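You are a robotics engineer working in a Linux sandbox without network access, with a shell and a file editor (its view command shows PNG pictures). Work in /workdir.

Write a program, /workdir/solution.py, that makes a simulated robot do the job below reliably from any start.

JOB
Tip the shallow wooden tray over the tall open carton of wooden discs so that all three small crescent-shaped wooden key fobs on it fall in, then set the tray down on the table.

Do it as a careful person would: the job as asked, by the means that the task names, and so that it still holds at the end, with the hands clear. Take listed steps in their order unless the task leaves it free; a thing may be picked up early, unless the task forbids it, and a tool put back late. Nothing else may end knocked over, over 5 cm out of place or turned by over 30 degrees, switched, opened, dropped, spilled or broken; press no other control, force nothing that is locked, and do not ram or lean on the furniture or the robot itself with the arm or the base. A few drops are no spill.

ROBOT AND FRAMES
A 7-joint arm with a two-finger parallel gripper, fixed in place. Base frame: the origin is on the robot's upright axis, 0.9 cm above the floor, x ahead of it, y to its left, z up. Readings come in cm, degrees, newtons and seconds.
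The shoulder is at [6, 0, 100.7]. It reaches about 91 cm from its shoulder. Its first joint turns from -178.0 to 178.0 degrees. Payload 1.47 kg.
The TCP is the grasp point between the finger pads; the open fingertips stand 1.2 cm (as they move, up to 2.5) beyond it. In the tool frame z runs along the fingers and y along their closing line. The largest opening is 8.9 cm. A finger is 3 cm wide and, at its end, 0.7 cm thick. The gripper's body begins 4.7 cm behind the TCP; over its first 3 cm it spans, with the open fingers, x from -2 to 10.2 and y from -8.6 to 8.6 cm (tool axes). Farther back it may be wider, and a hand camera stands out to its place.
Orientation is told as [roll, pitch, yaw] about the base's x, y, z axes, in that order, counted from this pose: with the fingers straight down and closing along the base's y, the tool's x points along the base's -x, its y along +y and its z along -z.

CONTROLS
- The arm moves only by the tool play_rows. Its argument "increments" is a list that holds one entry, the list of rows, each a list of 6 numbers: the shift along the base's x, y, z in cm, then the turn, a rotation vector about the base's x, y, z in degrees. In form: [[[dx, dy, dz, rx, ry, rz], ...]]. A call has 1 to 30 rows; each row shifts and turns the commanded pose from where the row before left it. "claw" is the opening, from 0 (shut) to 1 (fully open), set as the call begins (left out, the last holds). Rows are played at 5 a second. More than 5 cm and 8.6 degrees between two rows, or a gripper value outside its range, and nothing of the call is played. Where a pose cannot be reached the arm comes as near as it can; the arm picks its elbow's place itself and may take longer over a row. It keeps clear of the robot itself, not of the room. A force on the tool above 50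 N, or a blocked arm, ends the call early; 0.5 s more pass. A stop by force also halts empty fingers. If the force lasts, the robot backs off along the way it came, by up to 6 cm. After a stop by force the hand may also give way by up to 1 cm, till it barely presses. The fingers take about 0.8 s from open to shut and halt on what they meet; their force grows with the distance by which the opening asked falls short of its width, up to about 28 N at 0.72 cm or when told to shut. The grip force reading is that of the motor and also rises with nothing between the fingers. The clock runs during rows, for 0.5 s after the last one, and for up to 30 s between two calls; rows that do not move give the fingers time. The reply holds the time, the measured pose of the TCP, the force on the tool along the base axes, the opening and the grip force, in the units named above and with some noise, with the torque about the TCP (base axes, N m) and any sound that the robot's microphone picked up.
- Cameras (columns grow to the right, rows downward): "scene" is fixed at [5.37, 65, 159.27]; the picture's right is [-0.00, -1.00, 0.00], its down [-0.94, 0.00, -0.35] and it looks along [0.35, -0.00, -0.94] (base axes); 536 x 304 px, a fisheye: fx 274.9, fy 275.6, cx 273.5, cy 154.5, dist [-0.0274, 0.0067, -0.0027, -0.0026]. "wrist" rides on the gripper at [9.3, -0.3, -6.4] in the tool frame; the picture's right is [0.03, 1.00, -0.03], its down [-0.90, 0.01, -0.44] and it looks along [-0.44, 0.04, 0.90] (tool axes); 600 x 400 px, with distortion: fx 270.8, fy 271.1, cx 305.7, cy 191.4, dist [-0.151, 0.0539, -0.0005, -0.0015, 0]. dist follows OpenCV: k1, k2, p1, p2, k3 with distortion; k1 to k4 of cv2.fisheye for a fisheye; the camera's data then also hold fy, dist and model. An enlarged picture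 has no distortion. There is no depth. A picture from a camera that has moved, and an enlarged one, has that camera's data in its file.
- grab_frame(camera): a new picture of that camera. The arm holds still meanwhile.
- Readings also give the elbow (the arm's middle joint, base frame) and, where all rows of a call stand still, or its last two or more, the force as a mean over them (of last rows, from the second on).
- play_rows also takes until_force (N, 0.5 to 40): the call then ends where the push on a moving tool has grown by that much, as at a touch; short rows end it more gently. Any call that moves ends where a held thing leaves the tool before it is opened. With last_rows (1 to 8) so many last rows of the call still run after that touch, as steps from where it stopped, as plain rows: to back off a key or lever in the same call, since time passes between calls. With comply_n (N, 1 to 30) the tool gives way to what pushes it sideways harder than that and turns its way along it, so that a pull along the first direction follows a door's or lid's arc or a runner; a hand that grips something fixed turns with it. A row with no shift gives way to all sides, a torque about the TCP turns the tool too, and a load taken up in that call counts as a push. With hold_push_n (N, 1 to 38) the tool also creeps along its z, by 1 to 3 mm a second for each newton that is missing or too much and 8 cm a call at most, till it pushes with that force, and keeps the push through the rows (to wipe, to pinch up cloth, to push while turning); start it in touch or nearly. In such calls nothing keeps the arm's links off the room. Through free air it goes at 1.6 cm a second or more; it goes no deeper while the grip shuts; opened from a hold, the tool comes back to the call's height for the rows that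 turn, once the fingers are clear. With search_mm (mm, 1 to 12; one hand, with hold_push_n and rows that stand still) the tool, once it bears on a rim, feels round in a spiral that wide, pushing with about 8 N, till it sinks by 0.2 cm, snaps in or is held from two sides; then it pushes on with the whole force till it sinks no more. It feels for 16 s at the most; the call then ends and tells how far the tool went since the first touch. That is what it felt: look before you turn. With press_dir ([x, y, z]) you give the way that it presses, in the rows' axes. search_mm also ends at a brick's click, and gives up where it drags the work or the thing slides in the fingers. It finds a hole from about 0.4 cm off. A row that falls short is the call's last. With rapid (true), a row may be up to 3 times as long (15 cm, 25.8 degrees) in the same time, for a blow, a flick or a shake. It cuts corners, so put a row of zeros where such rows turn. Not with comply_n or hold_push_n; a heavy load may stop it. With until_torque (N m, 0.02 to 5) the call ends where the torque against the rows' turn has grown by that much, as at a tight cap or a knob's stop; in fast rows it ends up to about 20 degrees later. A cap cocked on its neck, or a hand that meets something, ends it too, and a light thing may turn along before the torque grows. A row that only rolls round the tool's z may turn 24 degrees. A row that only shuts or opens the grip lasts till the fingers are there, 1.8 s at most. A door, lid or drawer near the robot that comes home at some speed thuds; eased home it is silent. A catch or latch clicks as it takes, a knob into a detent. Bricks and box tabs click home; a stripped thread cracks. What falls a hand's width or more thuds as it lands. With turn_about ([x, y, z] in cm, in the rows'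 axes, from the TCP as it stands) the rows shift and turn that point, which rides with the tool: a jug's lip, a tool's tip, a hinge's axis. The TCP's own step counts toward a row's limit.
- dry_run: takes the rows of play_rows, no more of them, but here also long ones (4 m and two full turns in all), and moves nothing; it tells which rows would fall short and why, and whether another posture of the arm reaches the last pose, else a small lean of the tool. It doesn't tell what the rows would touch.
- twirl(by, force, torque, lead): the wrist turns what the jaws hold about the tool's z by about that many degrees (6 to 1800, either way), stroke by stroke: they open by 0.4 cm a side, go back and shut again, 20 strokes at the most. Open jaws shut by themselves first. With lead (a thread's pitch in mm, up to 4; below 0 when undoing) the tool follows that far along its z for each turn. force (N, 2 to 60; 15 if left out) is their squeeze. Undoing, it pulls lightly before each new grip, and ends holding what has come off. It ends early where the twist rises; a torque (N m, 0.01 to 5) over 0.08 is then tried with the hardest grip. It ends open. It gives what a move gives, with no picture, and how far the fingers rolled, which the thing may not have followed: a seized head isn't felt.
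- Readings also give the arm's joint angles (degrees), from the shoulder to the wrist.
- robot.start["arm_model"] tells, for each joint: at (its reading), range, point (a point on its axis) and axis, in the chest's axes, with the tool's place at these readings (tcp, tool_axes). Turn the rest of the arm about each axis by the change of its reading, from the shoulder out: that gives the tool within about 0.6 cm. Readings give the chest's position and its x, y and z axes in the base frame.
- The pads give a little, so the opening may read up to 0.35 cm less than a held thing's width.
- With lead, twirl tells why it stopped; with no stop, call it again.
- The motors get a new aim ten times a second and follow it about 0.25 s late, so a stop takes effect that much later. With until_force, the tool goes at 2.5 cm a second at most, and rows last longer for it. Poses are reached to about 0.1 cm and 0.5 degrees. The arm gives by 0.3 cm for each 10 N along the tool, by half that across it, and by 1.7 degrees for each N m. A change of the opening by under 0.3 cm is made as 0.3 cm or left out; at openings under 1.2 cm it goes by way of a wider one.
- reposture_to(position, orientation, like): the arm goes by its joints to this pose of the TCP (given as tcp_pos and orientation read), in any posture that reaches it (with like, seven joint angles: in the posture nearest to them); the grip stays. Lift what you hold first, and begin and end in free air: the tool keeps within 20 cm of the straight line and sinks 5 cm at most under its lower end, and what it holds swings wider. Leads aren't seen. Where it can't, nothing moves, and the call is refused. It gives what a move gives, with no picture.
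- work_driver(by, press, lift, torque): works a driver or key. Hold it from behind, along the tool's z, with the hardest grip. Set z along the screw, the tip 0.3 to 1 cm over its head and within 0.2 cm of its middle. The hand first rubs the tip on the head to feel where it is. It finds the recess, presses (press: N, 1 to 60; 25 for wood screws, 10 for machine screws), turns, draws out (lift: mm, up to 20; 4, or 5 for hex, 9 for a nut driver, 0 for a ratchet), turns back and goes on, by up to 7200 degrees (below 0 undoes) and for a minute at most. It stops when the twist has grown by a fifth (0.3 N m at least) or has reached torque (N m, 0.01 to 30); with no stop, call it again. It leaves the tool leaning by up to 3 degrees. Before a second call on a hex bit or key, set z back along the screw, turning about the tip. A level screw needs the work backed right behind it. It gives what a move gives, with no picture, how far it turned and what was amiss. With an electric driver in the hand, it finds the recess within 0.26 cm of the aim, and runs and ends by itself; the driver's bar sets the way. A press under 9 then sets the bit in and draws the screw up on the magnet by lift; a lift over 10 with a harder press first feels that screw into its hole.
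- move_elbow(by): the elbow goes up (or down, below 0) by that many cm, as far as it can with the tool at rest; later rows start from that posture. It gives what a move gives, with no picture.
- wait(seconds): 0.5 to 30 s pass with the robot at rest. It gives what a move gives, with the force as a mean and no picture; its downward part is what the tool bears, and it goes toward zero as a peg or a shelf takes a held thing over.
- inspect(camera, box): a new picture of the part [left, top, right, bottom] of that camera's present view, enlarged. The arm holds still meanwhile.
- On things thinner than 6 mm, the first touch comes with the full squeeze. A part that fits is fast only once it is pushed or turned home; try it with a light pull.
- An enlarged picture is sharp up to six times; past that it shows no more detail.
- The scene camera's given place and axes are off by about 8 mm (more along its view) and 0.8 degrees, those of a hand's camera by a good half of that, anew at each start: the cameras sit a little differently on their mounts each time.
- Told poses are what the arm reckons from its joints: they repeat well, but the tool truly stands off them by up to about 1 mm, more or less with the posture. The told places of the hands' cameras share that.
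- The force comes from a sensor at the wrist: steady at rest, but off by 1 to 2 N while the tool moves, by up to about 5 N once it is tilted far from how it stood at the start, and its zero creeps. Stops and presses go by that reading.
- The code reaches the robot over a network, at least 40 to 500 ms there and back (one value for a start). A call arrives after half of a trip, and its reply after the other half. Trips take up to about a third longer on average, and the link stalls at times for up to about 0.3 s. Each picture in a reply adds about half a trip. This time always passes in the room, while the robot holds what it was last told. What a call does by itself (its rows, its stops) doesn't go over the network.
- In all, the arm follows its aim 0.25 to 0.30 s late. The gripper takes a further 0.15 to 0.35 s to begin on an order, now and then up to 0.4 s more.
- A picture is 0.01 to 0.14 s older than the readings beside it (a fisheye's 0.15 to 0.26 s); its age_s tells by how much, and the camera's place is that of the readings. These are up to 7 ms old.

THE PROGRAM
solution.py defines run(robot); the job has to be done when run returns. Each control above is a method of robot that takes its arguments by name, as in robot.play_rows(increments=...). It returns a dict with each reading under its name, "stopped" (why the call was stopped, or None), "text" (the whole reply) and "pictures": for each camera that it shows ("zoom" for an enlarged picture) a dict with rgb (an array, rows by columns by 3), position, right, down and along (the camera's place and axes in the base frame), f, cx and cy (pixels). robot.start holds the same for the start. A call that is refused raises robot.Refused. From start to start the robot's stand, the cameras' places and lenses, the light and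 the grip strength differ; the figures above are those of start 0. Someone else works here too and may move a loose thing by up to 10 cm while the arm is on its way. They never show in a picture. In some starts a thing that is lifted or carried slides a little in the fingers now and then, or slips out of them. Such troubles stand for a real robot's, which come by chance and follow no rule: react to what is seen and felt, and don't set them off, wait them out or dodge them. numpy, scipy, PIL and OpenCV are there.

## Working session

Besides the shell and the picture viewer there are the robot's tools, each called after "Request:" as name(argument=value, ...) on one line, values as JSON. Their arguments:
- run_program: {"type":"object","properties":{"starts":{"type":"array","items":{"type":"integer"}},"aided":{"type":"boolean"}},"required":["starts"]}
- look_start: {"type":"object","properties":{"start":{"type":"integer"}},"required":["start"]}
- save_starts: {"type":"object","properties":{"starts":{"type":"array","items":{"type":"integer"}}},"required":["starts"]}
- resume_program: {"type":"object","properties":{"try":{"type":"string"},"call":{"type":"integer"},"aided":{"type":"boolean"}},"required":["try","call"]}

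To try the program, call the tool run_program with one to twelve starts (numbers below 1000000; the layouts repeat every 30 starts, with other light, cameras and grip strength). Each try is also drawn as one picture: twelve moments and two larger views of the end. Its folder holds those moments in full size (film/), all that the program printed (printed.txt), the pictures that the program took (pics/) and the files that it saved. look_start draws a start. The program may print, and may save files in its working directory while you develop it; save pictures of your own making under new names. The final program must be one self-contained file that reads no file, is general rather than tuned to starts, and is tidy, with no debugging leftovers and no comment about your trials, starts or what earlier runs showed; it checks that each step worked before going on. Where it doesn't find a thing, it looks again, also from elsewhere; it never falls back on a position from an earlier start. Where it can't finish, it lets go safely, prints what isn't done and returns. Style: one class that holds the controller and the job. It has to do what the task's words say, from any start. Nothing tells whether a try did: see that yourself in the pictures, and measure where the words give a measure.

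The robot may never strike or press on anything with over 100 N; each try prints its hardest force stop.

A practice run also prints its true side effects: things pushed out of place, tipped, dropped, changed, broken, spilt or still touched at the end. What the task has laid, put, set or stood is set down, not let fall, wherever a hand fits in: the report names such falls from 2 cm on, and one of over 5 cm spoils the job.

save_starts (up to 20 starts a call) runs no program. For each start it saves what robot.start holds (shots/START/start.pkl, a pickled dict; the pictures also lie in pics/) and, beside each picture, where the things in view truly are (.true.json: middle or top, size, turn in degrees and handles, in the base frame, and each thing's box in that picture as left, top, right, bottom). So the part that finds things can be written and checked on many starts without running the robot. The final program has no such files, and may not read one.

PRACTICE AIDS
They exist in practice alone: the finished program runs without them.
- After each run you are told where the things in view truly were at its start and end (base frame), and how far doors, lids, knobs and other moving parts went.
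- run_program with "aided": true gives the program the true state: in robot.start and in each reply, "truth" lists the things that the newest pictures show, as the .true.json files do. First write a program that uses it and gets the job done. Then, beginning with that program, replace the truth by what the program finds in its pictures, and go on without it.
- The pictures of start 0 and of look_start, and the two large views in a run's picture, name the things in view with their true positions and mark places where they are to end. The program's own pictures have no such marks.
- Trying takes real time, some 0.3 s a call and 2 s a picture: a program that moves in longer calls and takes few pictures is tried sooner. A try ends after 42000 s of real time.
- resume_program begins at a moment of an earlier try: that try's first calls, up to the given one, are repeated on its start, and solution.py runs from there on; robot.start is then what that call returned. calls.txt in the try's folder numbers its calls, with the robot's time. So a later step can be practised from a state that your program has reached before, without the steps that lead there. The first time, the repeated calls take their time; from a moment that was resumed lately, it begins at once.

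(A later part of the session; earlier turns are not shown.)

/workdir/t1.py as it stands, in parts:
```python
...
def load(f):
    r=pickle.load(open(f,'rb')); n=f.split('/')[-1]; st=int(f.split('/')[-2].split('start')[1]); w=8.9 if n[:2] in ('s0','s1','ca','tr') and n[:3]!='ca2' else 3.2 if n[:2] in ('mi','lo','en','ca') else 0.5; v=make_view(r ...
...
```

Request:
run_program(starts=[1,7], aided=true)

```text
start 1: the program ran to its end; ended at 79 s after 48 calls; force stops 0; side effects: blank tape tipped; blank was pushed out of place; picture: runs/008_start1/film.png
truly, at the start (base frame, cm): wooden drying tray middle [18.5, 47.7, 78.0], turned -43.0 degrees; open carton middle [49.9, 43.4, 83.6], turned -39.0 degrees; wooden key fob middle [18.6, 47.6, 77.8], turned 47.0 degrees; wooden key fob middle [15.7, 50.4, 77.8], turned 47.0 degrees; wooden key fob middle [21.5, 44.9, 77.8], turned 47.0 degrees
truly, at the end (base frame, cm): wooden drying tray middle [18.4, 47.7, 78.0], turned -44.0 degrees; open carton middle [49.9, 43.4, 83.6], turned -39.0 degrees; wooden key fob middle [55.8, 44.8, 85.1], turned -129.0 degrees; wooden key fob middle [51.5, 39.5, 84.5], turned 55.0 degrees; wooden blank middle [34.2, 58.4, 77.1], turned -21.0 degrees; wooden blank middle [45.5, 42.1, 82.3], turned 57.0 degrees; folded sandpaper middle [39.1, 56.6, 77.9], its own corners [[35.2, 55.1, 76.9], [35.9, 54.7, 80.1], [39.1, 60.3, 80.1], [38.4, 60.7, 76.9]], 53% lying open; sanded wooden disc middle [20.9, 69.8, 77.5], turned -41.0 degrees; narrow-taped wooden blank middle [48.6, 39.6, 84.6], turned -39.0 degrees; sanded wooden disc middle [24.0, 69.7, 77.4], turned -42.0 degrees; sanded wooden disc middle [19.3, 70.5, 77.1], turned -41.0 degrees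; wooden blank middle [49.9, 44.8, 84.5], turned 169.0 degrees; shrink-wrapped fob pack middle [47.0, 35.7, 80.2], turned -39.0 degrees; wooden blank middle [50.9, 42.9, 84.2], turned 36.0 degrees; wooden blank middle [52.0, 47.0, 82.5], turned -15.0 degrees; sanded wooden disc middle [27.6, 73.9, 77.3], turned -12.0 degrees
Done: the fobs are tipped into the carton and the tray is on the table.

start 7: the program ran to its end; ended at 138 s after 116 calls; force stops 0; side effects: none; picture: runs/008_start7/film.png
truly, at the start (base frame, cm): wooden drying tray middle [12.9, 51.9, 78.8], turned -22.0 degrees; open carton middle [44.7, 47.0, 84.4], turned -37.0 degrees; wooden key fob middle [13.0, 51.9, 78.6], turned 68.0 degrees; wooden key fob middle [9.3, 53.4, 78.6], turned 68.0 degrees; wooden key fob middle [16.7, 50.4, 78.6], turned 68.0 degrees
truly, at the end (base frame, cm): wooden drying tray middle [12.8, 51.9, 78.8], turned -22.0 degrees; open carton middle [44.7, 47.0, 84.4], turned -37.0 degrees; wooden key fob middle [47.8, 46.9, 85.8], turned 126.0 degrees; wooden key fob middle [52.4, 51.0, 81.8], turned -129.0 degrees; wooden key fob middle [46.6, 44.9, 85.7], turned 7.0 degrees; wooden blank middle [28.4, 61.3, 77.8], turned -19.0 degrees; sanded wooden disc middle [12.0, 70.3, 78.1], turned -52.0 degrees; folded sandpaper middle [33.3, 59.7, 78.7], its own corners [[29.5, 58.0, 77.7], [30.3, 57.7, 80.8], [33.2, 63.4, 80.8], [32.4, 63.8, 77.7]], 53% lying open; sanded wooden disc middle [10.5, 71.3, 77.8], turned -52.0 degrees; wooden blank middle [39.7, 44.6, 82.2], turned 147.0 degrees; wooden blank middle [40.3, 45.5, 83.1], turned 59.0 degrees; sanded wooden disc middle [17.6, 72.2, 77.8], turned -39.0 degrees; wooden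 blank middle [38.5, 42.5, 79.7], turned 134.0 degrees; white tape strip middle [43.0, 43.3, 85.7], turned 29.0 degrees; wooden blank middle [42.4, 47.7, 81.6], turned -124.0 degrees; narrow-taped wooden blank middle [43.8, 43.1, 85.3], turned -37.0 degrees
Trying again: the tray has slid in the fingers.
Trying again: the tray has slid in the fingers.
Done: the fobs are tipped into the carton and the tray is on the table.
```

```bash
cd /workdir && cat dev/main.py
```

```text
"""Tip a shallow tray of key fobs into a tall carton, then set the tray back on the table.

The wrist camera finds both things. The fingers pinch a long wall of the tray, leaning back so
that the camera keeps the pouring lip in sight, and the tray is turned about that lip just above
the carton's opening.

Lengths are in cm, angles in degrees, places in the base frame unless told otherwise. A box (the
tray or the carton) is given by the middle of its rim, its yaw and its size; its first axis is
the way of pouring: along the tray, and across the carton.
"""
from types import SimpleNamespace

import cv2
import numpy as np
from scipy.optimize import least_squares
from scipy.spatial.transform import Rotation

X, Y, Z = np.eye(3)
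FINGERS_DOWN = np.diag([-1.0, 1.0, -1.0])
SHOULDER = np.array([6.0, 0.0, 100.7])
FULL_OPENING = 8.9
FINGER_REACH = 2.47  # of nearly shut fingers, beyond the TCP
FINGER_WIDTH = 3.0

# Nominal sizes, by which the things are recognised; the actual ones are measured.
SIZES = {"tray": np.array([20.0, 14.0, 2.2]), "carton": np.array([10.2, 20.6, 13.4])}
WALL = 0.5  # thickness of the tray's walls and floor
FOB_COUNT = 3
SIDES = ((0, 1), (1, 1), (0, -1), (1, -1))  # a box's sides, as axis and sign

PINCH_OPENING = 3.0
LIP_SETBACK = 1.8  # of the lip from the carton's middle, since the fobs leave it forwards
POUR_TILT = 122
MAX_ROUNDS = 10
MAX_REGRIPS = 3


# ---------------------------------------------------------------- geometry

def turn(axis, angle):
    return Rotation.from_rotvec(axis * angle, degrees=True).as_matrix()


def wrap(angle, period=360):
    return (angle + period / 2) % period - period / 2


def bearing(point):
    """The direction in which a point lies from the shoulder."""
    return np.degrees(np.arctan2(point[1] - SHOULDER[1], point[0] - SHOULDER[0]))


def make_pose(tcp, axes):
    return SimpleNamespace(tcp=np.array(tcp, float), axes=axes)


def shifted(pose, shift):
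    return make_pose(pose.tcp + shift, pose.axes)


def tool_axes(roll, pitch, yaw):
    return Rotation.from_euler("xyz", [roll, pitch, yaw], degrees=True).as_matrix() @ FINGERS_DOWN


def row_between(start, end):
    spin = Rotation.from_matrix(end.axes @ start.axes.T).as_rotvec(degrees=True)
    return np.concatenate([end.tcp - start.tcp, spin])


def finger_corner(axes):
    """From the TCP to the lowest corner of fingers that lean with the camera uppermost."""
    return axes @ [-FINGER_WIDTH / 2, 0, FINGER_REACH]


def make_box(rim, yaw, size):
    return SimpleNamespace(rim=np.array(rim, float), yaw=yaw, size=np.array(size, float),
                           axes=turn(Z, yaw))


def box_corners(size):
    """A box's corners in its own frame; the first four are those at the lip."""
    return np.array([(x, y, z) for x in (0.5, -0.5) for y in (0.5, -0.5) for z in (0, -1)]) * size


def side_points(size, axis, sign):
    """Points along one outer edge of a box's rim, and their outward normal, in its own frame."""
    points = np.zeros((30, 3))
    points[:, axis] = sign * size[axis] / 2
    points[:, 1 - axis] = np.linspace(-0.45, 0.45, len(points)) * size[1 - axis]
    return points, sign * np.eye(3)[axis]


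def level_grid(middle, yaw, reach_x, reach_y, step):
    """A level grid of points; its first index runs along the yaw."""
    x, y = (np.arange(-round(reach / step), round(reach / step) + 1) * step
            for reach in (reach_x, reach_y))
    return middle + (x[:, None, None] * X + y[None, :, None] * Y) @ turn(Z, yaw).T


def make_grip(pose, tray):
    """How the tray sits in the hand.

    Its slide is what has changed since: the shifts along the tray and upwards, the twist
    between the pads, and the turn about the pinched wall.
    """
    pinch = finger_corner(pose.axes) + Z
    return SimpleNamespace(size=tray.size, axes=pose.axes.T @ tray.axes, offset=pinch @ pose.axes,
                           pinch=(pose.tcp + pinch - tray.rim) @ tray.axes, slide=np.zeros(4))


def held_points(pose, grip, points, slide=None):
    """Where points of the held tray's own frame are, for one slide or for an array of them."""
    along, up, twist, sag = np.transpose(grip.slide if slide is None else slide)
    swing = Rotation.from_rotvec(np.stack([sag, twist, 0 * up], -1), degrees=True)
    shift = np.stack([along, 0 * up, up], -1)
    moved = (points - grip.pinch) @ swing.inv().as_matrix() + shift[..., None, :]
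    return pose.tcp + (grip.offset + moved @ grip.axes.T) @ pose.axes.T


def holding_pose(grip, point, place, yaw, tilt):
    """The tool's pose that brings a point of the held tray to a place, at this yaw and tilt."""
    pose = make_pose(np.zeros(3), turn(Z, yaw) @ turn(Y, tilt - grip.slide[2]) @ grip.axes.T)
    return shifted(pose, place - held_points(pose, grip, point[None])[0])


# ---------------------------------------------------------------- pictures

def camera_axes(camera):
    return np.array([camera["right"], camera["down"], camera["along"]], float).T


def correct_view(view, mount_error):
    """Set a view's true place and axes from the told ones and the camera's error on its mount."""
    told = camera_axes(view.camera)
    view.eye = view.camera["position"] + told @ mount_error[:3]
    view.sight = told @ turn(mount_error[3:], 1)


def make_view(camera, mount, mount_error, opening):
    """A wrist picture with the tool's pose, and the part of it that the fingers leave free."""
    rgb = cv2.GaussianBlur(np.asarray(camera["rgb"], np.float32), (0, 0), 1.0)
    told = camera_axes(camera)
    view = SimpleNamespace(camera=camera, rgb=rgb, warmth=rgb[..., 0] - 0.7 * rgb[..., 2],
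                           free=np.ones(rgb.shape[:2], np.float32),
                           tcp=camera["position"] + told @ mount.tcp, axes=told @ mount.axes)
    correct_view(view, mount_error)
    tip = 1.7 if opening > 7 else 3.0
    for sign in (-1, 1):
        finger = [(x, sign * (opening / 2 + y), z) for x in (-2.0, 2.0)
                  for y, z in ((-0.6, tip), (1.6, tip), (-0.6, -4.5), (5.0, -4.5))]
        hide(view, view.tcp + np.array(finger) @ view.axes.T)
    return view


def project(view, points):
    camera = view.camera
    local = (points - view.eye) @ view.sight
    depth = np.maximum(local[..., 2], 0.1)
    x, y = local[..., 0] / depth, local[..., 1] / depth
    k1, k2, p1, p2, k3 = camera["dist"]
    r2 = np.minimum(x * x + y * y, 3.5)
    gain = 1 + r2 * (k1 + r2 * (k2 + r2 * k3)) + 2 * (p1 * y.clip(-2, 2) + p2 * x.clip(-2, 2))
    return np.stack([camera["cx"] + camera["f"] * (x * gain + p2 * r2),
                     camera["cy"] + camera["fy"] * (y * gain + p1 * r2)], -1)


def hide(view, corners):
    """Mark a convex body, and so what lies behind it, as not to be looked at."""
    outline = cv2.convexHull(project(view, corners).clip(-4000, 4000).astype(np.int32))
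    cv2.fillConvexPoly(view.free, outline, 0)


def sample(image, pixels):
    """The image's values at a two-dimensional array of pixels; zero outside it."""
    return cv2.remap(image, pixels.clip(-9, 9999).astype(np.float32), None, cv2.INTER_LINEAR)


def wood_map(view):
    """From 0 to 1, how clearly each pixel is warmer in colour than the dark table."""
    red, _, blue = view.rgb.transpose(2, 0, 1)
    tint = (red - blue) / (red + blue + 12)
    dark = red + blue < np.percentile(red + blue, 50)
    return np.clip((tint - np.median(tint[dark]) - 0.07) / 0.08, 0, 1)


def table_height(first, second):
    """The height of the level plane on which two views from above agree, or None."""
    details = []
    for view in (first, second):
        grey = np.log(view.rgb.mean(2) + 10)
        detail = cv2.GaussianBlur(grey, (0, 0), 1.5) - cv2.GaussianBlur(grey, (0, 0), 6)
        details.append(np.tanh(detail / 0.1) * view.free)
    middle = (first.eye + second.eye) / 2
    grid = level_grid(middle, 0, 42, 42, 0.6)

    def agreement(depth):
        a, b = (sample(detail, project(view, grid - depth * Z))
                for view, detail in zip((first, second), details))
        return (a * b).sum() / np.sqrt((a * a).sum() * (b * b).sum() + 1e-9)

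    depth = max(np.arange(35, 75, 1.0), key=agreement)
    depth = max(depth + np.arange(-1, 1.1, 0.2), key=agreement)
    return middle[2] - depth if agreement(depth) > 0.2 else None


def search_box(view, table_z, size):
    """The likeliest place of a wood-coloured box of this size on the table, or None."""
    step, reach = 0.5, min(62, round(1.2 * (view.eye[2] - table_z)))
    foot = np.array([view.eye[0], view.eye[1], table_z])
    places = level_grid(np.zeros(3), 0, reach, reach, step)
    wood = wood_map(view)
    layers = np.dstack([sample(shown * view.free, project(view, foot + height * Z + places))
                        for height in (size[2], 0) for shown in (wood, 1 - wood)])
    count = len(layers)
    rows, columns = np.round(size[:2] * 0.8 / step).astype(int) | 1
    best_score, best = 0.45, None
    for yaw in range(-90, 90, 4):
        spin = cv2.getRotationMatrix2D((count // 2, count // 2), -yaw, 1)
        turned = cv2.warpAffine(layers, spin, (count, count))
        contrasts = []
        for axis, sign in SIDES:
            strips = cv2.blur(turned, (columns, 1) if axis == 0 else (1, rows))
            inside, outside = (np.roll(strips, -sign * round((size[axis] / 2 + gap) / step), axis)
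                               for gap in (-0.9, 1.0))
            # Where a wall's outer face is in sight, the outline runs along its foot.
            face_seen = -sign * places[..., axis] > size[axis] / 2
            contrasts.append(np.where(face_seen, inside[..., 2] * outside[..., 3],
                                      inside[..., 0] * outside[..., 1]))
        filled = cv2.blur(turned[..., 0], (columns, rows))
        score = (0.7 * np.mean(contrasts, 0) + 0.3 * np.min(contrasts, 0)) * np.minimum(2 * filled, 1)
        peak = np.unravel_index(score.argmax(), score.shape)
        if score[peak] > best_score:
            rim = foot + size[2] * Z + turn(Z, yaw) @ places[peak]
            rightwards = bearing(rim) - 90
            best_score = score[peak]
            best = make_box(rim, rightwards + wrap(yaw - rightwards, 180), size)
    return best


def trace_outline(view, box, span):
    """For each side, the rays to the sharpest fall from wood to table near the box's outline."""
    offsets = np.arange(-span - 0.2, span + 0.21, 0.05)
    sides = []
    for axis, sign in SIDES:
        points, normal = side_points(box.size, axis, sign)
        at_foot = (view.eye - box.rim) @ box.axes @ normal > box.size[axis] / 2
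        comb = points[:, None] + offsets[:, None] * normal - at_foot * box.size[2] * Z
        comb = box.rim + comb @ box.axes.T
        pixels = project(view, comb)
        warmth = sample(view.warmth, pixels)
        fall = (warmth[:, :-8] - warmth[:, 8:]) / (np.abs(warmth).max(1, keepdims=True) + 10)
        seen = sample(view.free, pixels).min(1) > 0.99
        edges = comb[np.arange(len(comb)), fall.argmax(1) + 4][seen & (fall.max(1) > 0.2)]
        sides.append(SimpleNamespace(view=view, axis=axis, sign=sign, at_foot=at_foot,
                                     rays=(edges - view.eye) @ view.sight, seen=seen.sum()))
    return sides


def outline_errors(side, box):
    eye, rays = side.view.eye, side.rays @ side.view.sight.T
    hits = eye + rays * (box.rim[2] - side.at_foot * box.size[2] - eye[2]) / rays[:, 2:]
    return side.sign * (hits - box.rim) @ box.axes[:, side.axis] - box.size[side.axis] / 2


def fit_box(view, guess, least_sides=3):
    """The box fitted to its outline from a near guess; None unless the picture bears it out."""
    def changed(change):
        return make_box(guess.rim + change[:3], guess.yaw + change[3], guess.size)

    def errors(change, sides):
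        box = changed(change)
        return np.concatenate([outline_errors(side, box) for side in sides] + [0.05 * change])

    change = np.zeros(4)
    for span in (1.6, 0.9, 0.6):
        sides = trace_outline(view, changed(change), span)
        change = least_squares(errors, change, args=(sides,), loss="cauchy", f_scale=span / 4).x
    box = changed(change)
    support = [np.sum(np.abs(outline_errors(side, box)) < 0.45) / side.seen
               for side in sides if side.seen >= 6]
    if (len(support) < least_sides or min(support) < 0.4 or np.mean(support) < 0.7
            or abs(change[2]) > 0.12 * (view.eye[2] - guess.rim[2])):
        return None
    return box


def adjust_scene(boxes, outlines, table_z, mount_error, table_felt):
    """Fit the boxes, the table's height and the camera's error on its mount to all outlines."""
    views = {id(side.view): side.view for name in boxes for side in outlines[name]}

    def unpack(values):
        return {name: make_box([x, y, values[6] + size[2]], yaw, size)
                for name, (x, y, yaw, *size) in zip(boxes, values[7:].reshape(-1, 6))}

    def errors(values):
        for view in views.values():
            correct_view(view, values[:6])
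        parts = [values[:6] / 0.5, [20 * table_felt * (values[6] - table_z)]]
        for name, box in unpack(values).items():
            parts.append((box.size / SIZES[name] - 1) / 0.04)
            parts += [3 * outline_errors(side, box) for side in outlines[name]]
        return np.concatenate(parts)

    values = np.concatenate([mount_error, [table_z]]
                            + [[*box.rim[:2], box.yaw, *box.size] for box in boxes.values()])
    values = least_squares(errors, values, loss="soft_l1", ftol=1e-4, max_nfev=20).x
    return unpack(values), values[6], values[:6]


def fobs_on_tray(view, tray):
    """About how many fobs lie on the tray, and the points of its floor that they cover."""
    step = 0.1
    floor = level_grid((WALL - tray.size[2]) * Z, 0, *(tray.size[:2] / 2 - WALL - 0.8), step)
    pixels = project(view, tray.rim + floor @ tray.axes.T)
    shade = np.log(sample(view.rgb, pixels) + 12)
    energy = 0
    for axis in (0, 1):
        # The grain and the walls' shadows run straight across the floor; the fobs' edges don't.
        slope = np.gradient(shade, step, axis=axis)
        straight = np.median(slope, axis=1 - axis, keepdims=True)
        energy = energy + np.minimum(slope ** 2, (slope - straight) ** 2).mean(2)
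    edges = ((energy > 0.4 ** 2) & (sample(view.free, pixels) > 0.99)).astype(np.uint8)
    covered = np.zeros_like(edges)
    count = 0
    for contour in cv2.findContours(edges, cv2.RETR_EXTERNAL, cv2.CHAIN_APPROX_SIMPLE)[0]:
        hull = cv2.convexHull(contour)
        area = cv2.contourArea(hull) * step ** 2
        if area > 1.5 and min(cv2.minAreaRect(hull)[1]) * step > 0.8:
            cv2.fillConvexPoly(covered, hull, 1)
            count += max(1, round(area / 9.5))
    return count, tray.rim + floor[covered > 0] @ tray.axes.T


def edge_strength(view, direction):
    """From 0 to 1, how sharply hue and, less so, brightness change along a picture direction."""
    shade = np.log(view.rgb + 12)
    shade -= 0.7 * shade.mean(2, keepdims=True)
< truncated lines 339-391 >
...g = 0  # of the way of pouring towards the robot, to save reach
        self.regrips = 0
        self.poured = False

    # ---- moving

    @property
    def pose(self):
        return make_pose(self.reading["tcp_pos"], tool_axes(*self.reading["orientation"]))

    def play(self, rows, **options):
        """Play rows, and give the reason if they were stopped."""
        for first in range(0, len(rows), 30):
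            self.reading = self.robot.play_rows(
                increments=[np.array(rows[first:first + 30], float).tolist()], **options)
            if self.grip and self.reading["width"] < WALL / 3:
                self.boxes["tray"].rim[:2] = held_points(self.pose, self.grip, np.zeros((1, 3)))[0, :2]
                self.outlines["tray"] = []
                self.grip = None
                raise RuntimeError("the tray left the fingers")
            if self.reading["stopped"]:
                return self.reading["stopped"]
        return None

    def rows_along(self, poses, step, spin):
        rows = []
        for start, end in zip([self.pose] + poses, poses):
            row = row_between(start, end)
            count = int(max(np.linalg.norm(row[:3]) / step, np.linalg.norm(row[3:]) / spin)) + 1
            rows += [row / count] * count
        return rows

    def follow(self, poses, step=4.5, spin=8.4, opening=None, exact=True):
        """Go through the poses, and check that the last one is reached."""
        options = {} if opening is None else {"claw": opening / FULL_OPENING}
        for _ in range(2):
            stopped = self.play(self.rows_along(poses, step, spin) + [np.zeros(6)], **options)
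            miss = row_between(self.pose, poses[-1])
            if np.linalg.norm(miss[:3]) < 0.5 and np.linalg.norm(miss[3:]) < 2.5:
                return
            if stopped:
                break
            poses = poses[-1:]
        if exact:
            raise RuntimeError(stopped or "the arm fell short of a pose")

    def route(self, goals):
        """Poses through the goals that turn the hand the way round which its last joint allows."""
        poses, start, wrist = [], self.pose, self.reading["joint angles"][6]
        for goal in goals:
            begin, end = (Rotation.from_matrix(pose.axes @ FINGERS_DOWN).as_euler("xyz", degrees=True)
                          for pose in (start, goal))
            wrist += wrap(bearing(goal.tcp) - bearing(start.tcp))
            final_wrist = wrap(bearing(goal.tcp) + 180 - end[2])
            change = end - begin
            change[2] = wrist - final_wrist + wrap(change[2] - wrist + final_wrist)
            for share in np.linspace(0, 1, int(abs(change[2]) / 45) + 2)[1:]:
                poses.append(make_pose(start.tcp + share * (goal.tcp - start.tcp),
                                       tool_axes(*(begin + share * change))))
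            start, wrist = goal, final_wrist
        return poses

    def in_reach(self, poses):
        rows = [row_between(start, end).tolist() for start, end in zip([self.pose] + poses, poses)]
        return "fall short" not in self.robot.dry_run(increments=[rows])["text"]

    def set_fingers(self, opening):
        self.play([np.zeros(6)] * 3, claw=opening / FULL_OPENING)

    def touch_down(self, depth):
        """Sink gently until something bears the hand."""
        if not self.play([[0, 0, -0.25, 0, 0, 0]] * round(depth / 0.25), until_force=3):
            raise RuntimeError("felt nothing under the hand")

    def rise_to(self, height, **options):
        if self.pose.tcp[2] < height - 0.5:
            self.follow([shifted(self.pose, (height - self.pose.tcp[2]) * Z)], **options)

    def rise_clear(self):
        """Take the empty hand straight up, above everything on the table."""
        if self.table_z is not None:
            self.rise_to(self.table_z + SIZES["carton"][2] + 6, exact=False)

    # ---- looking

    def look(self):
        camera = self.robot.grab_frame(camera="wrist")["pictures"]["wrist"]
        return make_view(camera, self.mount, self.mount_error, self.reading["width"])

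    def look_from(self, eye, heading, slant=0):
        """Look down from a place, slanting outwards; from nearer by if it is out of reach."""
        self.rise_clear()
        squint = np.degrees(np.arccos(self.mount.axes[2, 2]))
        for nearer in (0, 4, 8, 12):
            axes = tool_axes(0, squint + slant + 1.5 * nearer, heading + 180)
            tcp = eye - nearer * turn(Z, heading) @ X + axes @ self.mount.axes.T @ self.mount.tcp
            poses = self.route([make_pose(tcp, axes)])
            if self.in_reach(poses):
                break
        self.follow(poses, opening=FULL_OPENING, exact=False)
        return self.look()

    def find(self, name, view, guess=None):
        """Look for a thing in a view; if it is there, note its place and its outline."""
        known = self.boxes.get(name)
        guess = guess or search_box(view, self.table_z, known.size if known else SIZES[name])
        box = guess and fit_box(view, guess)
        if not box:
            return False
        unmoved = (known and np.linalg.norm((box.rim - known.rim)[:2]) < 2
                   and abs(wrap(box.yaw - known.yaw)) < 4)
        earlier = self.outlines[name][-28:] if unmoved else []
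        self.boxes[name] = box
        self.outlines[name] = earlier + trace_outline(view, box, 0.6)
        return True

    def adjust(self):
        boxes = {name: box for name, box in self.boxes.items() if self.outlines[name]}
        boxes, self.table_z, self.mount_error = adjust_scene(
            boxes, self.outlines, self.table_z, self.mount_error, self.table_felt)
        self.boxes.update(boxes)

    def survey(self):
        """Look round from high up, ever farther to the sides, until both things are known."""
        ahead = bearing(self.pose.tcp)
        headings = [ahead + swing for swing in (0, 25, -25, 50, -50, 75, -75, 100, -100)
                    if abs(ahead + swing) < 135]
        while len(self.boxes) < len(SIZES):
            if not headings:
                missing = " or the ".join(name for name in SIZES if name not in self.boxes)
                raise RuntimeError(f"found no trace of the {missing} on the table")
            for box in self.boxes.values():
                headings.sort(key=lambda heading: abs(heading - bearing(box.rim)))
            heading = headings.pop(0)
            views = [self.look_from(SHOULDER + turn(Z, heading) @ [52, side, 32], heading, 10)
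                     for side in (-7, 7)]
            if not self.boxes and not self.table_felt:
                self.table_z = table_height(*views)
            if self.table_z is not None:
                for name in SIZES:
                    for view in views:
                        self.find(name, view)

    def look_over(self, name):
        """Find a thing from close above, searching again if it isn't there; gives the view."""
        for _ in range(4):
            self.survey()
            rim = self.boxes[name].rim
            view = self.look_from(rim + 29 * Z, bearing(rim))
            if not self.find(name, view):
                del self.boxes[name]
            elif np.linalg.norm((self.boxes[name].rim - rim)[:2]) < 3.5:
                return view
        raise RuntimeError(f"got no clear view of the {name}")

    def look_at_load(self, over_carton=False):
        """See how the tray now sits in the fingers, and whether the carton is still under it."""
        view = self.look()
        self.grip.slide = track_tray(view, self.grip)
        if over_carton:
            hide(view, held_points(view, self.grip, box_corners(self.grip.size + [0.8, 0.8, 0])))
            sides = trace_outline(view, self.boxes["carton"], 0.8)
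            if any(side.seen >= 8 and len(side.rays) < 0.3 * side.seen for side in sides):
                raise RuntimeError("the carton isn't where it was")

    # ---- planning

    def pour_pose(self, grip, tilt):
        """The tool's pose with the tray at this tilt and its lip just over the carton's opening."""
        carton = self.boxes["carton"]
        setback = LIP_SETBACK * np.interp(abs(self.swing), [10, 30], [1, 0.4])
        lip = carton.rim - carton.axes @ [setback, 0, 0]
        pose = holding_pose(grip, X * grip.size[0] / 2, lip, carton.yaw + self.swing, tilt)
        lowest = held_points(pose, grip, box_corners(grip.size)[:4])[:, 2].min()
        clearance = np.interp(tilt, [0, 75], [3.5, 1.8])
        return shifted(pose, (carton.rim[2] + clearance - lowest) * Z)

    def pour_arc(self, grip, start, end):
        tilts = np.linspace(start, end, int(abs(end - start) / 16) + 2)[1:]
        return [self.pour_pose(grip, tilt) for tilt in tilts]

    def pinch_pose(self, lean, along):
        """The fingers astride the tray's right-hand wall, with their corner on its floor."""
        tray = self.boxes["tray"]
        axes = tool_axes(0, lean, tray.yaw + 180)
        corner = tray.rim + tray.axes @ [along, (WALL - tray.size[1]) / 2, WALL - tray.size[2]]
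        return make_pose(corner - finger_corner(axes), axes)

    def free_spot(self, fob_points):
        """The place along the pinched wall, nearest its middle, where no fob is in the way."""
        tray = self.boxes["tray"]
        local = (fob_points - tray.rim) @ tray.axes
        near_wall = local[local[:, 1] < PINCH_OPENING / 2 + 1.2 - tray.size[1] / 2, 0]
        return min(np.arange(-5, 5.1, 0.5),
                   key=lambda along: np.sum(np.abs(near_wall - along) < 1) + abs(along))

    def plan_pinch(self, fob_points):
        """Choose a pinch, and a way of pouring, with which the arm reaches all the way."""
        seen = self.boxes["tray"]
        for flip, lean in ((0, 45), (0, 37), (-180, 45), (-180, 37)):
            tray = self.boxes["tray"] = make_box(seen.rim, seen.yaw + flip, seen.size)
            if flip:
                self.outlines["tray"] = []
            along = self.free_spot(fob_points)
            pinch = self.pinch_pose(lean, along)
            above = shifted(pinch, 15 * Z)
            if not self.in_reach(self.route([above, shifted(pinch, -2 * Z)])):
                continue
            grip = make_grip(pinch, tray)
            for swing in (0, -8, -16, -24, -32):
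                self.swing = swing
                poses = self.route([above, pinch, above, self.pour_pose(grip, 0)])
                if self.in_reach(poses + self.pour_arc(grip, 0, POUR_TILT + 13)):
                    return lean, along
        raise RuntimeError("the tray can't be tipped over the carton within the arm's reach")

    # ---- steps

    def pinch_tray(self, fob_points):
        lean, along = self.plan_pinch(fob_points)
        for height in (15, 4):
            self.follow(self.route([shifted(self.pinch_pose(lean, along), height * Z)]),
                        opening=PINCH_OPENING)
            if not self.find("tray", self.look(), self.boxes["tray"]):
                raise RuntimeError("the tray isn't where it was")
            if not self.table_felt:
                self.adjust()
        pinch = self.pinch_pose(lean, along)
        self.follow([shifted(pinch, 2.8 * Z)])
        self.touch_down(4.5)
        if not -1.0 < self.pose.tcp[2] - pinch.tcp[2] < 1.2:
            raise RuntimeError("the fingers didn't come down on the tray's floor")
        floor_z = (self.pose.tcp + finger_corner(self.pose.axes))[2]
        self.play([[0, 0, 0.04, 0, 0, 0]])
        self.set_fingers(0)
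        tray = None
        if 0.6 * WALL < self.reading["width"] < 1.6 * WALL:
            if not self.table_felt:
                self.table_z, self.table_felt = floor_z - WALL, True
                self.adjust()
            view = self.look()
            tray = fit_box(view, self.boxes["tray"], least_sides=2)
        if not tray:
            self.set_fingers(PINCH_OPENING)
            raise RuntimeError("the fingers didn't close on the tray's wall")
        self.home = self.home or tray
        self.grip = make_grip(view, tray)

    def check_hold(self, over_carton=False):
        self.look_at_load(over_carton)
        _, up, twist, _ = self.grip.slide
        if (up < -0.4 or abs(twist) > 8) and self.regrips < MAX_REGRIPS:
            self.regrips += 1
            raise RuntimeError("the tray has slid in the fingers")

    def carry_to_carton(self):
        self.follow([shifted(self.pose, 4 * Z)], step=1.0)
        self.rise_to(self.pour_pose(self.grip, 0).tcp[2], step=2.5)
        self.check_hold()
        self.follow(self.route([self.pour_pose(self.grip, 0)]))
        self.check_hold(over_carton=True)

    def pour(self):
        """Let the fobs slide gently to the lip, tip them over it, and level the tray again."""
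        self.follow(self.pour_arc(self.grip, 0, 70), spin=4.0)
        self.look_at_load(over_carton=True)
        self.poured = True
        self.follow(self.pour_arc(self.grip, 70, POUR_TILT), spin=4.5)
        self.look_at_load()

    def put_tray_down(self):
        """Level the tray, take it back to where it stood, and let go once the table bears it."""
        grip = self.grip
        forward, _, upward = (self.pose.axes @ grip.axes).T
        tilt = np.degrees(np.arctan2(-forward[2], upward[2])) + grip.slide[2]
        if tilt > 15:
            self.follow(self.pour_arc(grip, tilt, 0))

        def at_home(height):
            rim = [*self.home.rim[:2], self.table_z + grip.size[2] + height]
            yaw = self.boxes["tray"].yaw
            return holding_pose(grip, np.zeros(3), rim, yaw + wrap(self.home.yaw - yaw, 180), 0)

        height = self.pose.tcp[2] - at_home(0).tcp[2]
        self.follow(self.route([at_home(height), at_home(4.5)]))
        self.look_at_load()
        self.follow([at_home(1.5)], step=1.5)
        self.touch_down(4)
        if self.pose.tcp[2] > at_home(1.2).tcp[2]:
            self.touch_down(3)
        self.grip = None
        self.boxes["tray"].rim[:2] = self.home.rim[:2]
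        self.outlines["tray"] = []
        self.set_fingers(PINCH_OPENING)

    def do_round(self):
        """Look at how things stand; unless the job is done, tip the tray once. Tells if it is."""
        if self.grip:
            self.put_tray_down()
        if self.poured and not fobs_on_tray(self.look_over("tray"), self.boxes["tray"])[0]:
            return True
        self.look_over("carton")
        count, fob_points = fobs_on_tray(self.look_over("tray"), self.boxes["tray"])
        self.pinch_tray(fob_points)
        self.carry_to_carton()
        self.pour()
        self.put_tray_down()
        return False

    def work(self):
        for _ in range(MAX_ROUNDS):
            try:
                if self.do_round():
                    print("Done: the fobs are tipped into the carton and the tray is on the table.")
                    return
            except (RuntimeError, self.robot.Refused) as trouble:
                print(f"Trying again: {trouble}.")


def run(robot):
    TrayTipper(robot).work()
```

```bash
cd /workdir && cat dev/dbg.py; ls runs/008_start1 runs/008_start7; cat runs/008_start1/log.txt | cut -c1-260
```

```text
# ======== development wrapper
import pickle as _pk, copy as _cp, traceback as _tb
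np.set_printoptions(precision=2,suppress=True,linewidth=200)
_S=SimpleNamespace(log=None,job=None,n=0,T={},fobs=[])
def _p(*a):
    print('%5.1f'%_S.job.reading['clock'],*a,file=_S.log); _S.log.flush()
def _note(r):
    fobs=[]
    for t in r.get('truth',[]):
        if t['name']=='wooden drying tray': _S.T['tray']=t
        if t['name']=='open carton': _S.T['carton']=t
        if t['name']=='wooden key fob': fobs.append(t['centre'])
    _S.fobs=fobs
def _err(name,b):
    t=_S.T.get(name)
    if b is None: return None
    if not t: return np.r_[b.rim,b.yaw]
    return np.r_[b.rim-np.r_[t['centre'][:2],t['foot_top_z'][1]],wrap(b.yaw-t['yaw'],180)]
def _wrap(name,after):
    holder=TrayTipper if hasattr(TrayTipper,name) else None
    f=getattr(holder,name) if holder else globals()[name]
    def g(*a,**k):
        try: r=f(*a,**k)
        except RuntimeError as e:
            if name=='do_round': _p('TROUBLE',e)
            raise
        after(r,*a,**k); return r
    if holder: setattr(holder,name,g)
    else: globals()[name]=g
class _R:
    def __init__(s,r): s.r=r; s.start=r.start; s.Refused=r.Refused; _note(r.start)
    def __getattr__(s,n):
        def g(**k):
            r=getattr(s.r,n)(**k); _note(r)
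            if n=='play_rows': _p('  mv',len(k['increments'][0]),r['tcp_pos'],r['orientation'],r['width'],r['grasp_force'],'J',[round(j) for j in r['joint angles']],(r['stopped'] or '')[:70],[l for l in r['text'].split('\n') if 'sound' in l or 'short' in l or 'thud' in l] or '', _S.T.get('tray',{}).get('centre',''))
            if n=='dry_run' and 'short' in r['text']: _p('dry',r['text'][:130])
            if n=='grab_frame': _S.n+=1; _S.truth=r.get('truth')
            return r
        return g
def _dump(tag,view,**k):
    j=_S.job
    _pk.dump(dict(camera=view.camera,mount=j.mount,me=j.mount_error,w=j.reading['width'],truth=_S.truth,boxes=j.boxes,table_z=j.table_z,**k),open(f'{_S.n:02d}_{tag}.pkl','wb'))
def _trk(r,view,grip):
    _dump('trk',view,grip=grip); t=_S.T.get('tray'); e=''
    if t:
        A=view.axes@grip.axes; c=np.array([[0,0,-1.1]])
        e=f"true shift {(t['centre']-held_points(view,grip,c,np.zeros(4))[0])@A} err {(held_points(view,grip,c,r)[0]-t['centre'])@A} tilt {t['tilt']}"
    _p('track',np.round(r,1),e)
_wrap('track_tray',_trk)
_wrap('look',lambda r,s:(_dump('v',r),setattr(_S,'view',r)))
_wrap('find',lambda r,s,name,*a:_p('find',_S.n,name,_err(name,s.boxes[name]) if r else 'NO'))
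_wrap('adjust',lambda r,s:_p('adjust',s.mount_error,*[f'{n} {_err(n,b)} {b.size}' for n,b in s.boxes.items()]))
_wrap('table_height',lambda r,*a:_p('table',r))
_wrap('fobs_on_tray',lambda r,*a:_p('fobs',r[0],len(r[1])))
_wrap('plan_pinch',lambda r,s,*a:_p('plan',r,s.swing))
_wrap('look_at_load',lambda r,s,over_carton=False:over_carton and _p('cartonchk',[(int(x.seen),len(x.rays),round(float(np.median(outline_errors(x,s.boxes['carton']))),1) if len(x.rays) else 0) for x in trace_outline(_S.view,s.boxes['carton'],0.8)]))
_wrap('pour',lambda r,s:_S.T and _p('poured',*[np.round((np.array(f)-s.boxes['carton'].rim)@s.boxes['carton'].axes,1) for f in _S.fobs]))
_wrap('do_round',lambda r,s:None)
def run(robot):
    _S.log=open('log.txt','w'); _S.job=TrayTipper(_R(robot))
    try: _S.job.work()
    except Exception: _p(_tb.format_exc()); raise
runs/008_start1:
01_v.pkl
02_v.pkl
03_v.pkl
04_v.pkl
05_v.pkl
06_v.pkl
07_v.pkl
08_v.pkl
09_v.pkl
10_trk.pkl
10_v.pkl
11_trk.pkl
11_v.pkl
12_trk.pkl
12_v.pkl
13_trk.pkl
13_v.pkl
14_trk.pkl
14_v.pkl
15_v.pkl
calls.txt
film
film.png
log.txt
pics
printed.txt
solution.py

runs/008_start7:
01_v.pkl
02_v.pkl
03_v.pkl
04_v.pkl
05_v.pkl
06_v.pkl
07_v.pkl
08_v.pkl
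09_v.pkl
10_v.pkl
11_v.pkl
12_v.pkl
13_v.pkl
14_trk.pkl
14_v.pkl
15_trk.pkl
15_v.pkl
16_v.pkl
17_v.pkl
18_v.pkl
19_v.pkl
20_v.pkl
21_trk.pkl
21_v.pkl
22_trk.pkl
22_v.pkl
23_v.pkl
24_v.pkl
25_v.pkl
26_v.pkl
27_v.pkl
28_trk.pkl
28_v.pkl
29_trk.pkl
29_v.pkl
30_trk.pkl
30_v.pkl
31_trk.pkl
31_v.pkl
32_trk.pkl
32_v.pkl
33_v.pkl
calls.txt
film
film.png
log.txt
pics
printed.txt
solution.py
  0.0   mv 21 [52.1, 17.37, 122.7] [-0.2, 36.5, -151.4] 8.88 0.0 J [40, -22, -17, 110, -3, 55, -5]   [18.5, 47.7, 78.0]
  5.3   mv 5 [45.55, 29.57, 122.74] [0.2, 36.2, -151.4] 8.88 0.1 J [41, -20, -1, 109, -8, 56, 14]   [18.5, 47.7, 78.0]
  8.0 table 76.685
  8.0 find 2 tray NO
  8.0 find 2 tray NO
  8.0 find 2 carton [-0.75 -0.06 -0.6   0.38]
  8.0 find 2 carton [-0.69  0.06 -0.58  0.45]
  8.0   mv 4 [40.54, 35.24, 122.78] [0.1, 36.4, -126.4] 8.88 0.1 J [52, -21, -7, 110, 3, 55, -10]   [18.5, 47.7, 78.0]
 11.4   mv 5 [29.32, 43.53, 122.7] [0.1, 36.4, -126.6] 8.88 0.0 J [53, -21, 9, 110, -3, 55, 10]   [18.5, 47.7, 78.0]
 14.4 find 4 tray NO
 14.4 find 4 tray [-0.58 -0.16 -0.65 -0.03]
 14.4 find 4 carton [-0.74 -0.05 -0.54  0.46]
 14.4 find 4 carton [-0.77  0.12 -0.51  0.28]
 14.4   mv 6 [45.64, 40.1, 109.55] [-0.3, 26.5, -134.9] 8.88 0.1 J [46, -3, -1, 109, 0, 48, 0]   [18.5, 47.7, 78.0]
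 18.2 find 5 carton [-0.68 -0.   -0.67  0.42]
 18.2   mv 8 [16.59, 42.91, 98.23] [0.0, 26.4, -104.1] 8.88 0.0 J [65, -23, 11, 146, 8, 30, -6]   [18.5, 47.7, 78.0]
 21.7 find 6 tray [-0.64 -0.38 -0.73  0.04]
 21.7 fobs 3 3180
 21.7 plan (45, np.float64(0.0)) 0
 21.7   mv 16 [12.66, 42.95, 94.52] [0.0, 45.0, 137.3] 3.04 0.2 J [88, 21, 11, 98, -30, 99, 147]   [18.5, 47.7, 78.0]
 27.8 find 7 tray [ 0.14  0.43 -0.95 -0.05]
 27.8 adjust [ 0.52 -0.41 -0.27 -0.1   0.13  0.56] carton [-0.02 -0.15 -0.65 -0.19] [10.39 20.75 13.29] tray [ 0.01 -0.15 -0.45 -0.56] [19.99 14.    2.19]
 27.8   mv 4 [13.44, 43.09, 83.75] [0.3, 44.8, 136.4] 3.04 0.0 J [87, 30, 10, 103, -31, 87, 154]   [18.5, 47.7, 78.0]
 30.1 find 8 tray [ 0.11 -0.16 -0.58 -0.58]
 30.1 adjust [ 0.53 -0.4  -0.3  -0.08  0.12  0.56] carton [-0.01 -0.15 -0.62 -0.19] [10.38 20.75 13.33] tray [ 0.02 -0.15 -0.47 -0.56] [20.02 14.    2.19]
 30.1   mv 2 [13.38, 43.14, 82.55] [0.3, 44.9, 136.4] 3.04 0.1 J [87, 32, 10, 103, -32, 86, 154]   [18.5, 47.7, 78.0]
 32.0   mv 18 [13.33, 43.19, 80.22] [0.3, 44.9, 136.4] 3.04 0.0 J [87, 34, 9, 103, -32, 83, 156] stopped in row 11: the force on the tool changed by as much as was ask  [18.5, 47.7, 78.0]
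 35.1   mv 1 [13.33, 43.18, 80.22] [0.3, 44.9, 136.4] 3.04 0.1 J [87, 34, 9, 103, -32, 83, 156]   [18.5, 47.7, 78.0]
 36.2   mv 3 [13.33, 43.2, 80.23] [0.1, 45.4, 136.4] 0.48 26.6 J [87, 34, 9, 103, -32, 84, 156]   [18.5, 47.6, 78.0]
 38.3 adjust [ 0.47 -0.42 -0.74  0.05  0.11  0.53] carton [-0.   -0.06 -0.23 -0.14] [10.41 20.79 13.27] tray [-0.    0.04 -0.03 -0.53] [20.03 14.    2.16]
 38.3   mv 6 [13.34, 43.18, 84.29] [-0.1, 45.1, 136.1] 0.52 26.3 J [87, 30, 10, 102, -32, 87, 154]   [18.5, 47.6, 82.1]
 40.9   mv 7 [13.34, 43.14, 97.01] [-0.1, 45.1, 136.1] 0.52 26.5 J [87, 20, 11, 95, -30, 102, 146]   [18.5, 47.5, 94.5]
 43.2 track [ 0.1 -0.1  1.3 -0.4] true shift [ 0.11 -0.01 -0.24] err [-0.    0.    0.06] tilt 0
 43.2   mv 7 [35.88, 46.0, 97.15] [0.4, 46.4, 141.2] 0.52 26.5 J [72, 28, 2, 87, -42, 89, 124]   [40.7, 50.8, 94.6]
 46.2 track [ 0.1 -0.2  1.5 -0.1] true shift [ 0.06 -0.01 -0.28] err [0.08 0.01 0.09] tilt 2
 46.2 cartonchk [(30, 30, 0.0), (6, 6, -0.0), (0, 0, 0), (30, 30, 0.0)]
 46.2   mv 21 [42.2, 40.81, 103.51] [0.4, -23.1, 140.4] 0.48 27.0 J [37, 16, 2, 87, 22, 82, 75]   [44.8, 47.4, 101.6]
 51.9 track [ 0.2 -0.1  0.9 -1.2] true shift [ 0.28 -0.04 -0.44] err [-0.08  0.03  0.18] tilt 67
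 51.9 cartonchk [(0, 0, 0), (0, 0, 0), (3, 3, -0.0), (19, 19, 0.0)]
 51.9   mv 14 [49.55, 34.74, 100.63] [-0.8, -75.8, 141.8] 0.52 26.8 J [11, 46, 7, 67, 57, 113, 57]   [51.6, 41.8, 101.3]
 56.2 track [ 0.4 -0.8 -0.1  1.1] true shift [ 0.32 -0.01 -0.48] err [ 0.13  0.02 -0.2 ] tilt 120
 56.2 poured [ 3.7  4.9 -5.1] [ 3.7  8.1 -8.6] [ 3.7 -2.  -5.7]
 56.2   mv 17 [35.62, 46.25, 97.79] [0.3, 45.2, 140.9] 0.52 26.5 J [71, 27, 4, 86, -42, 90, 123]   [40.6, 50.9, 95.0]
 61.2   mv 10 [12.99, 43.45, 85.29] [0.0, 45.0, 136.5] 0.52 26.7 J [87, 29, 10, 101, -31, 89, 153]   [18.3, 47.7, 82.6]
 64.1 track [ 0.3 -0.5 -0.4 -0.4] true shift [ 0.24  0.01 -0.48] err [ 0.11 -0.01 -0.09] tilt 1
 64.1   mv 4 [13.04, 43.41, 82.33] [0.1, 44.9, 136.2] 0.52 26.4 J [87, 32, 9, 102, -32, 86, 155]   [18.4, 47.7, 79.6]
 66.5   mv 16 [13.13, 43.44, 80.69] [0.0, 44.9, 136.3] 0.48 26.2 J [87, 34, 9, 102, -32, 84, 156] stopped in row 9: the force on the tool changed by as much as was aske  [18.4, 47.7, 78.0]
 69.2   mv 3 [13.12, 43.44, 80.69] [0.0, 44.9, 136.3] 3.0 0.0 J [87, 34, 9, 102, -32, 84, 156]   [18.4, 47.7, 78.0]
 71.5   mv 5 [13.06, 43.4, 96.3] [0.1, 44.8, 136.3] 3.0 0.0 J [88, 21, 10, 95, -30, 102, 146]   [18.4, 47.7, 78.0]
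 73.4   mv 16 [17.17, 42.96, 98.82] [0.1, 26.6, -104.6] 8.84 0.1 J [99, -24, -23, 145, -18, 32, 13]   [18.4, 47.7, 78.0]
 77.8 find 15 tray [ 0.03 -0.03 -0.06  0.24]
 77.8 fobs 0 0
```

```bash
cd /workdir && sed -n 334,395p dev/main.py; python3 -c "
import json
d=json.load(open('shots/1/pics/000_wrist.true.json')) if __import__('os').path.exists('shots/1/pics/000_wrist.true.json') else None
print(d)
"; ls shots/1 shots/1/pics
```

```text
def edge_strength(view, direction):
    """From 0 to 1, how sharply hue and, less so, brightness change along a picture direction."""
    shade = np.log(view.rgb + 12)
    shade -= 0.7 * shade.mean(2, keepdims=True)
    across, down = direction / np.linalg.norm(direction) / 8
    slope = (cv2.Sobel(shade, cv2.CV_32F, 1, 0, scale=across)
             + cv2.Sobel(shade, cv2.CV_32F, 0, 1, scale=down))
    strength = np.linalg.norm(slope, axis=2)
    return strength / (strength + 0.06) * view.free


def track_tray(view, grip):
    """The held tray's slide that lays its rim best on the picture's edges."""
    edges = []
    for axis, sign in ((0, 1), (1, 1), (1, -1)):
        points, _ = side_points(grip.size, axis, sign)
        if axis == 1:
            points[:, 0] = 0.6 * points[:, 0] + 0.22 * grip.size[0]
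        first, last = project(view, held_points(view, grip, points[[0, -1]]))
        edges.append((points, edge_strength(view, (last - first)[::-1] * [1, -1])))

    def scores(slides):
        total = -0.03 * np.sum(((slides - grip.slide) / [1, 1, 7, 3]) ** 2, 1)
        for points, strength in edges:
            pixels = project(view, held_points(view, grip, points, slides))
            total += (sample(strength, pixels).sum(1) + 1) / (sample(view.free, pixels).sum(1) + 2)
        return total

    random = np.random.default_rng(0)
    slides = random.uniform([-0.8, -1.6, -14, -4], [2.0, 0.4, 14, 2], (8000, 4))
    slides[0] = grip.slide
    for spread in (1, 0.6, 0.3, 0.15):
        leaders = slides[np.argsort(-scores(slides))[:40]]
        scatter = random.normal(size=(1600, 4)) * [0.15, 0.15, 1.2, 0.6] * spread
        slides = np.vstack([leaders, np.repeat(leaders, 40, 0) + scatter])
    return slides[scores(slides).argmax()]


# ---------------------------------------------------------------- controller and job

class TrayTipper:
    """The controller and the job. A step that doesn't work out raises RuntimeError."""

    def __init__(self, robot):
        self.robot = robot
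        self.reading = robot.start
        camera = robot.start["pictures"]["wrist"]
        self.mount = make_pose((self.pose.tcp - camera["position"]) @ camera_axes(camera),
                               camera_axes(camera).T @ self.pose.axes)
        self.mount_error = np.zeros(6)
        self.table_z = None
        self.table_felt = False
        self.boxes = {}
        self.outlines = {}
        self.home = None  # where the tray was first taken from
        self.grip = None
        self.swing = 0  # of the way of pouring towards the robot, to save reach
        self.regrips = 0
        self.poured = False

    # ---- moving

{'time_s': 0.0, 'things': [{'name': 'wooden drying tray', 'centre': [18.5, 47.7, 78.0], 'size': [20.0, 14.0, 2.2], 'yaw': -43.0, 'tilt': 0, 'foot_top_z': [76.9, 79.1], 'box': [456, -28, 617, 80]}, {'name': 'open carton', 'centre': [49.9, 43.4, 83.6], 'size': [10.2, 20.6, 13.4], 'yaw': -39.0, 'tilt': 0, 'foot_top_z': [76.9, 90.4], 'box': [414, 123, 569, 282]}, {'name': 'wooden key fob', 'centre': [18.6, 47.6, 77.8], 'size': [4.2, 2.0, 0.8], 'yaw': 47.0, 'tilt': 0, 'foot_top_z': [77.4, 78.2], 'box': [529, -20, 553, 1]}, {'name': 'wooden key fob', 'centre': [15.7, 50.4, 77.8], 'size': [4.2, 2.0, 0.8], 'yaw': 47.0, 'tilt': 0, 'foot_top_z': [77.4, 78.2]}, {'name': 'wooden key fob', 'centre': [21.5, 44.9, 77.8], 'size': [4.2, 2.0, 0.8], 'yaw': 47.0, 'tilt': 0, 'foot_top_z': [77.4, 78.2], 'box': [508, -8, 533, 18]}]}
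shots/1:
pics
start.pkl

shots/1/pics:
000_scene.json
000_scene.png
000_scene.true.json
000_wrist.json
000_wrist.png
000_wrist.true.json
```

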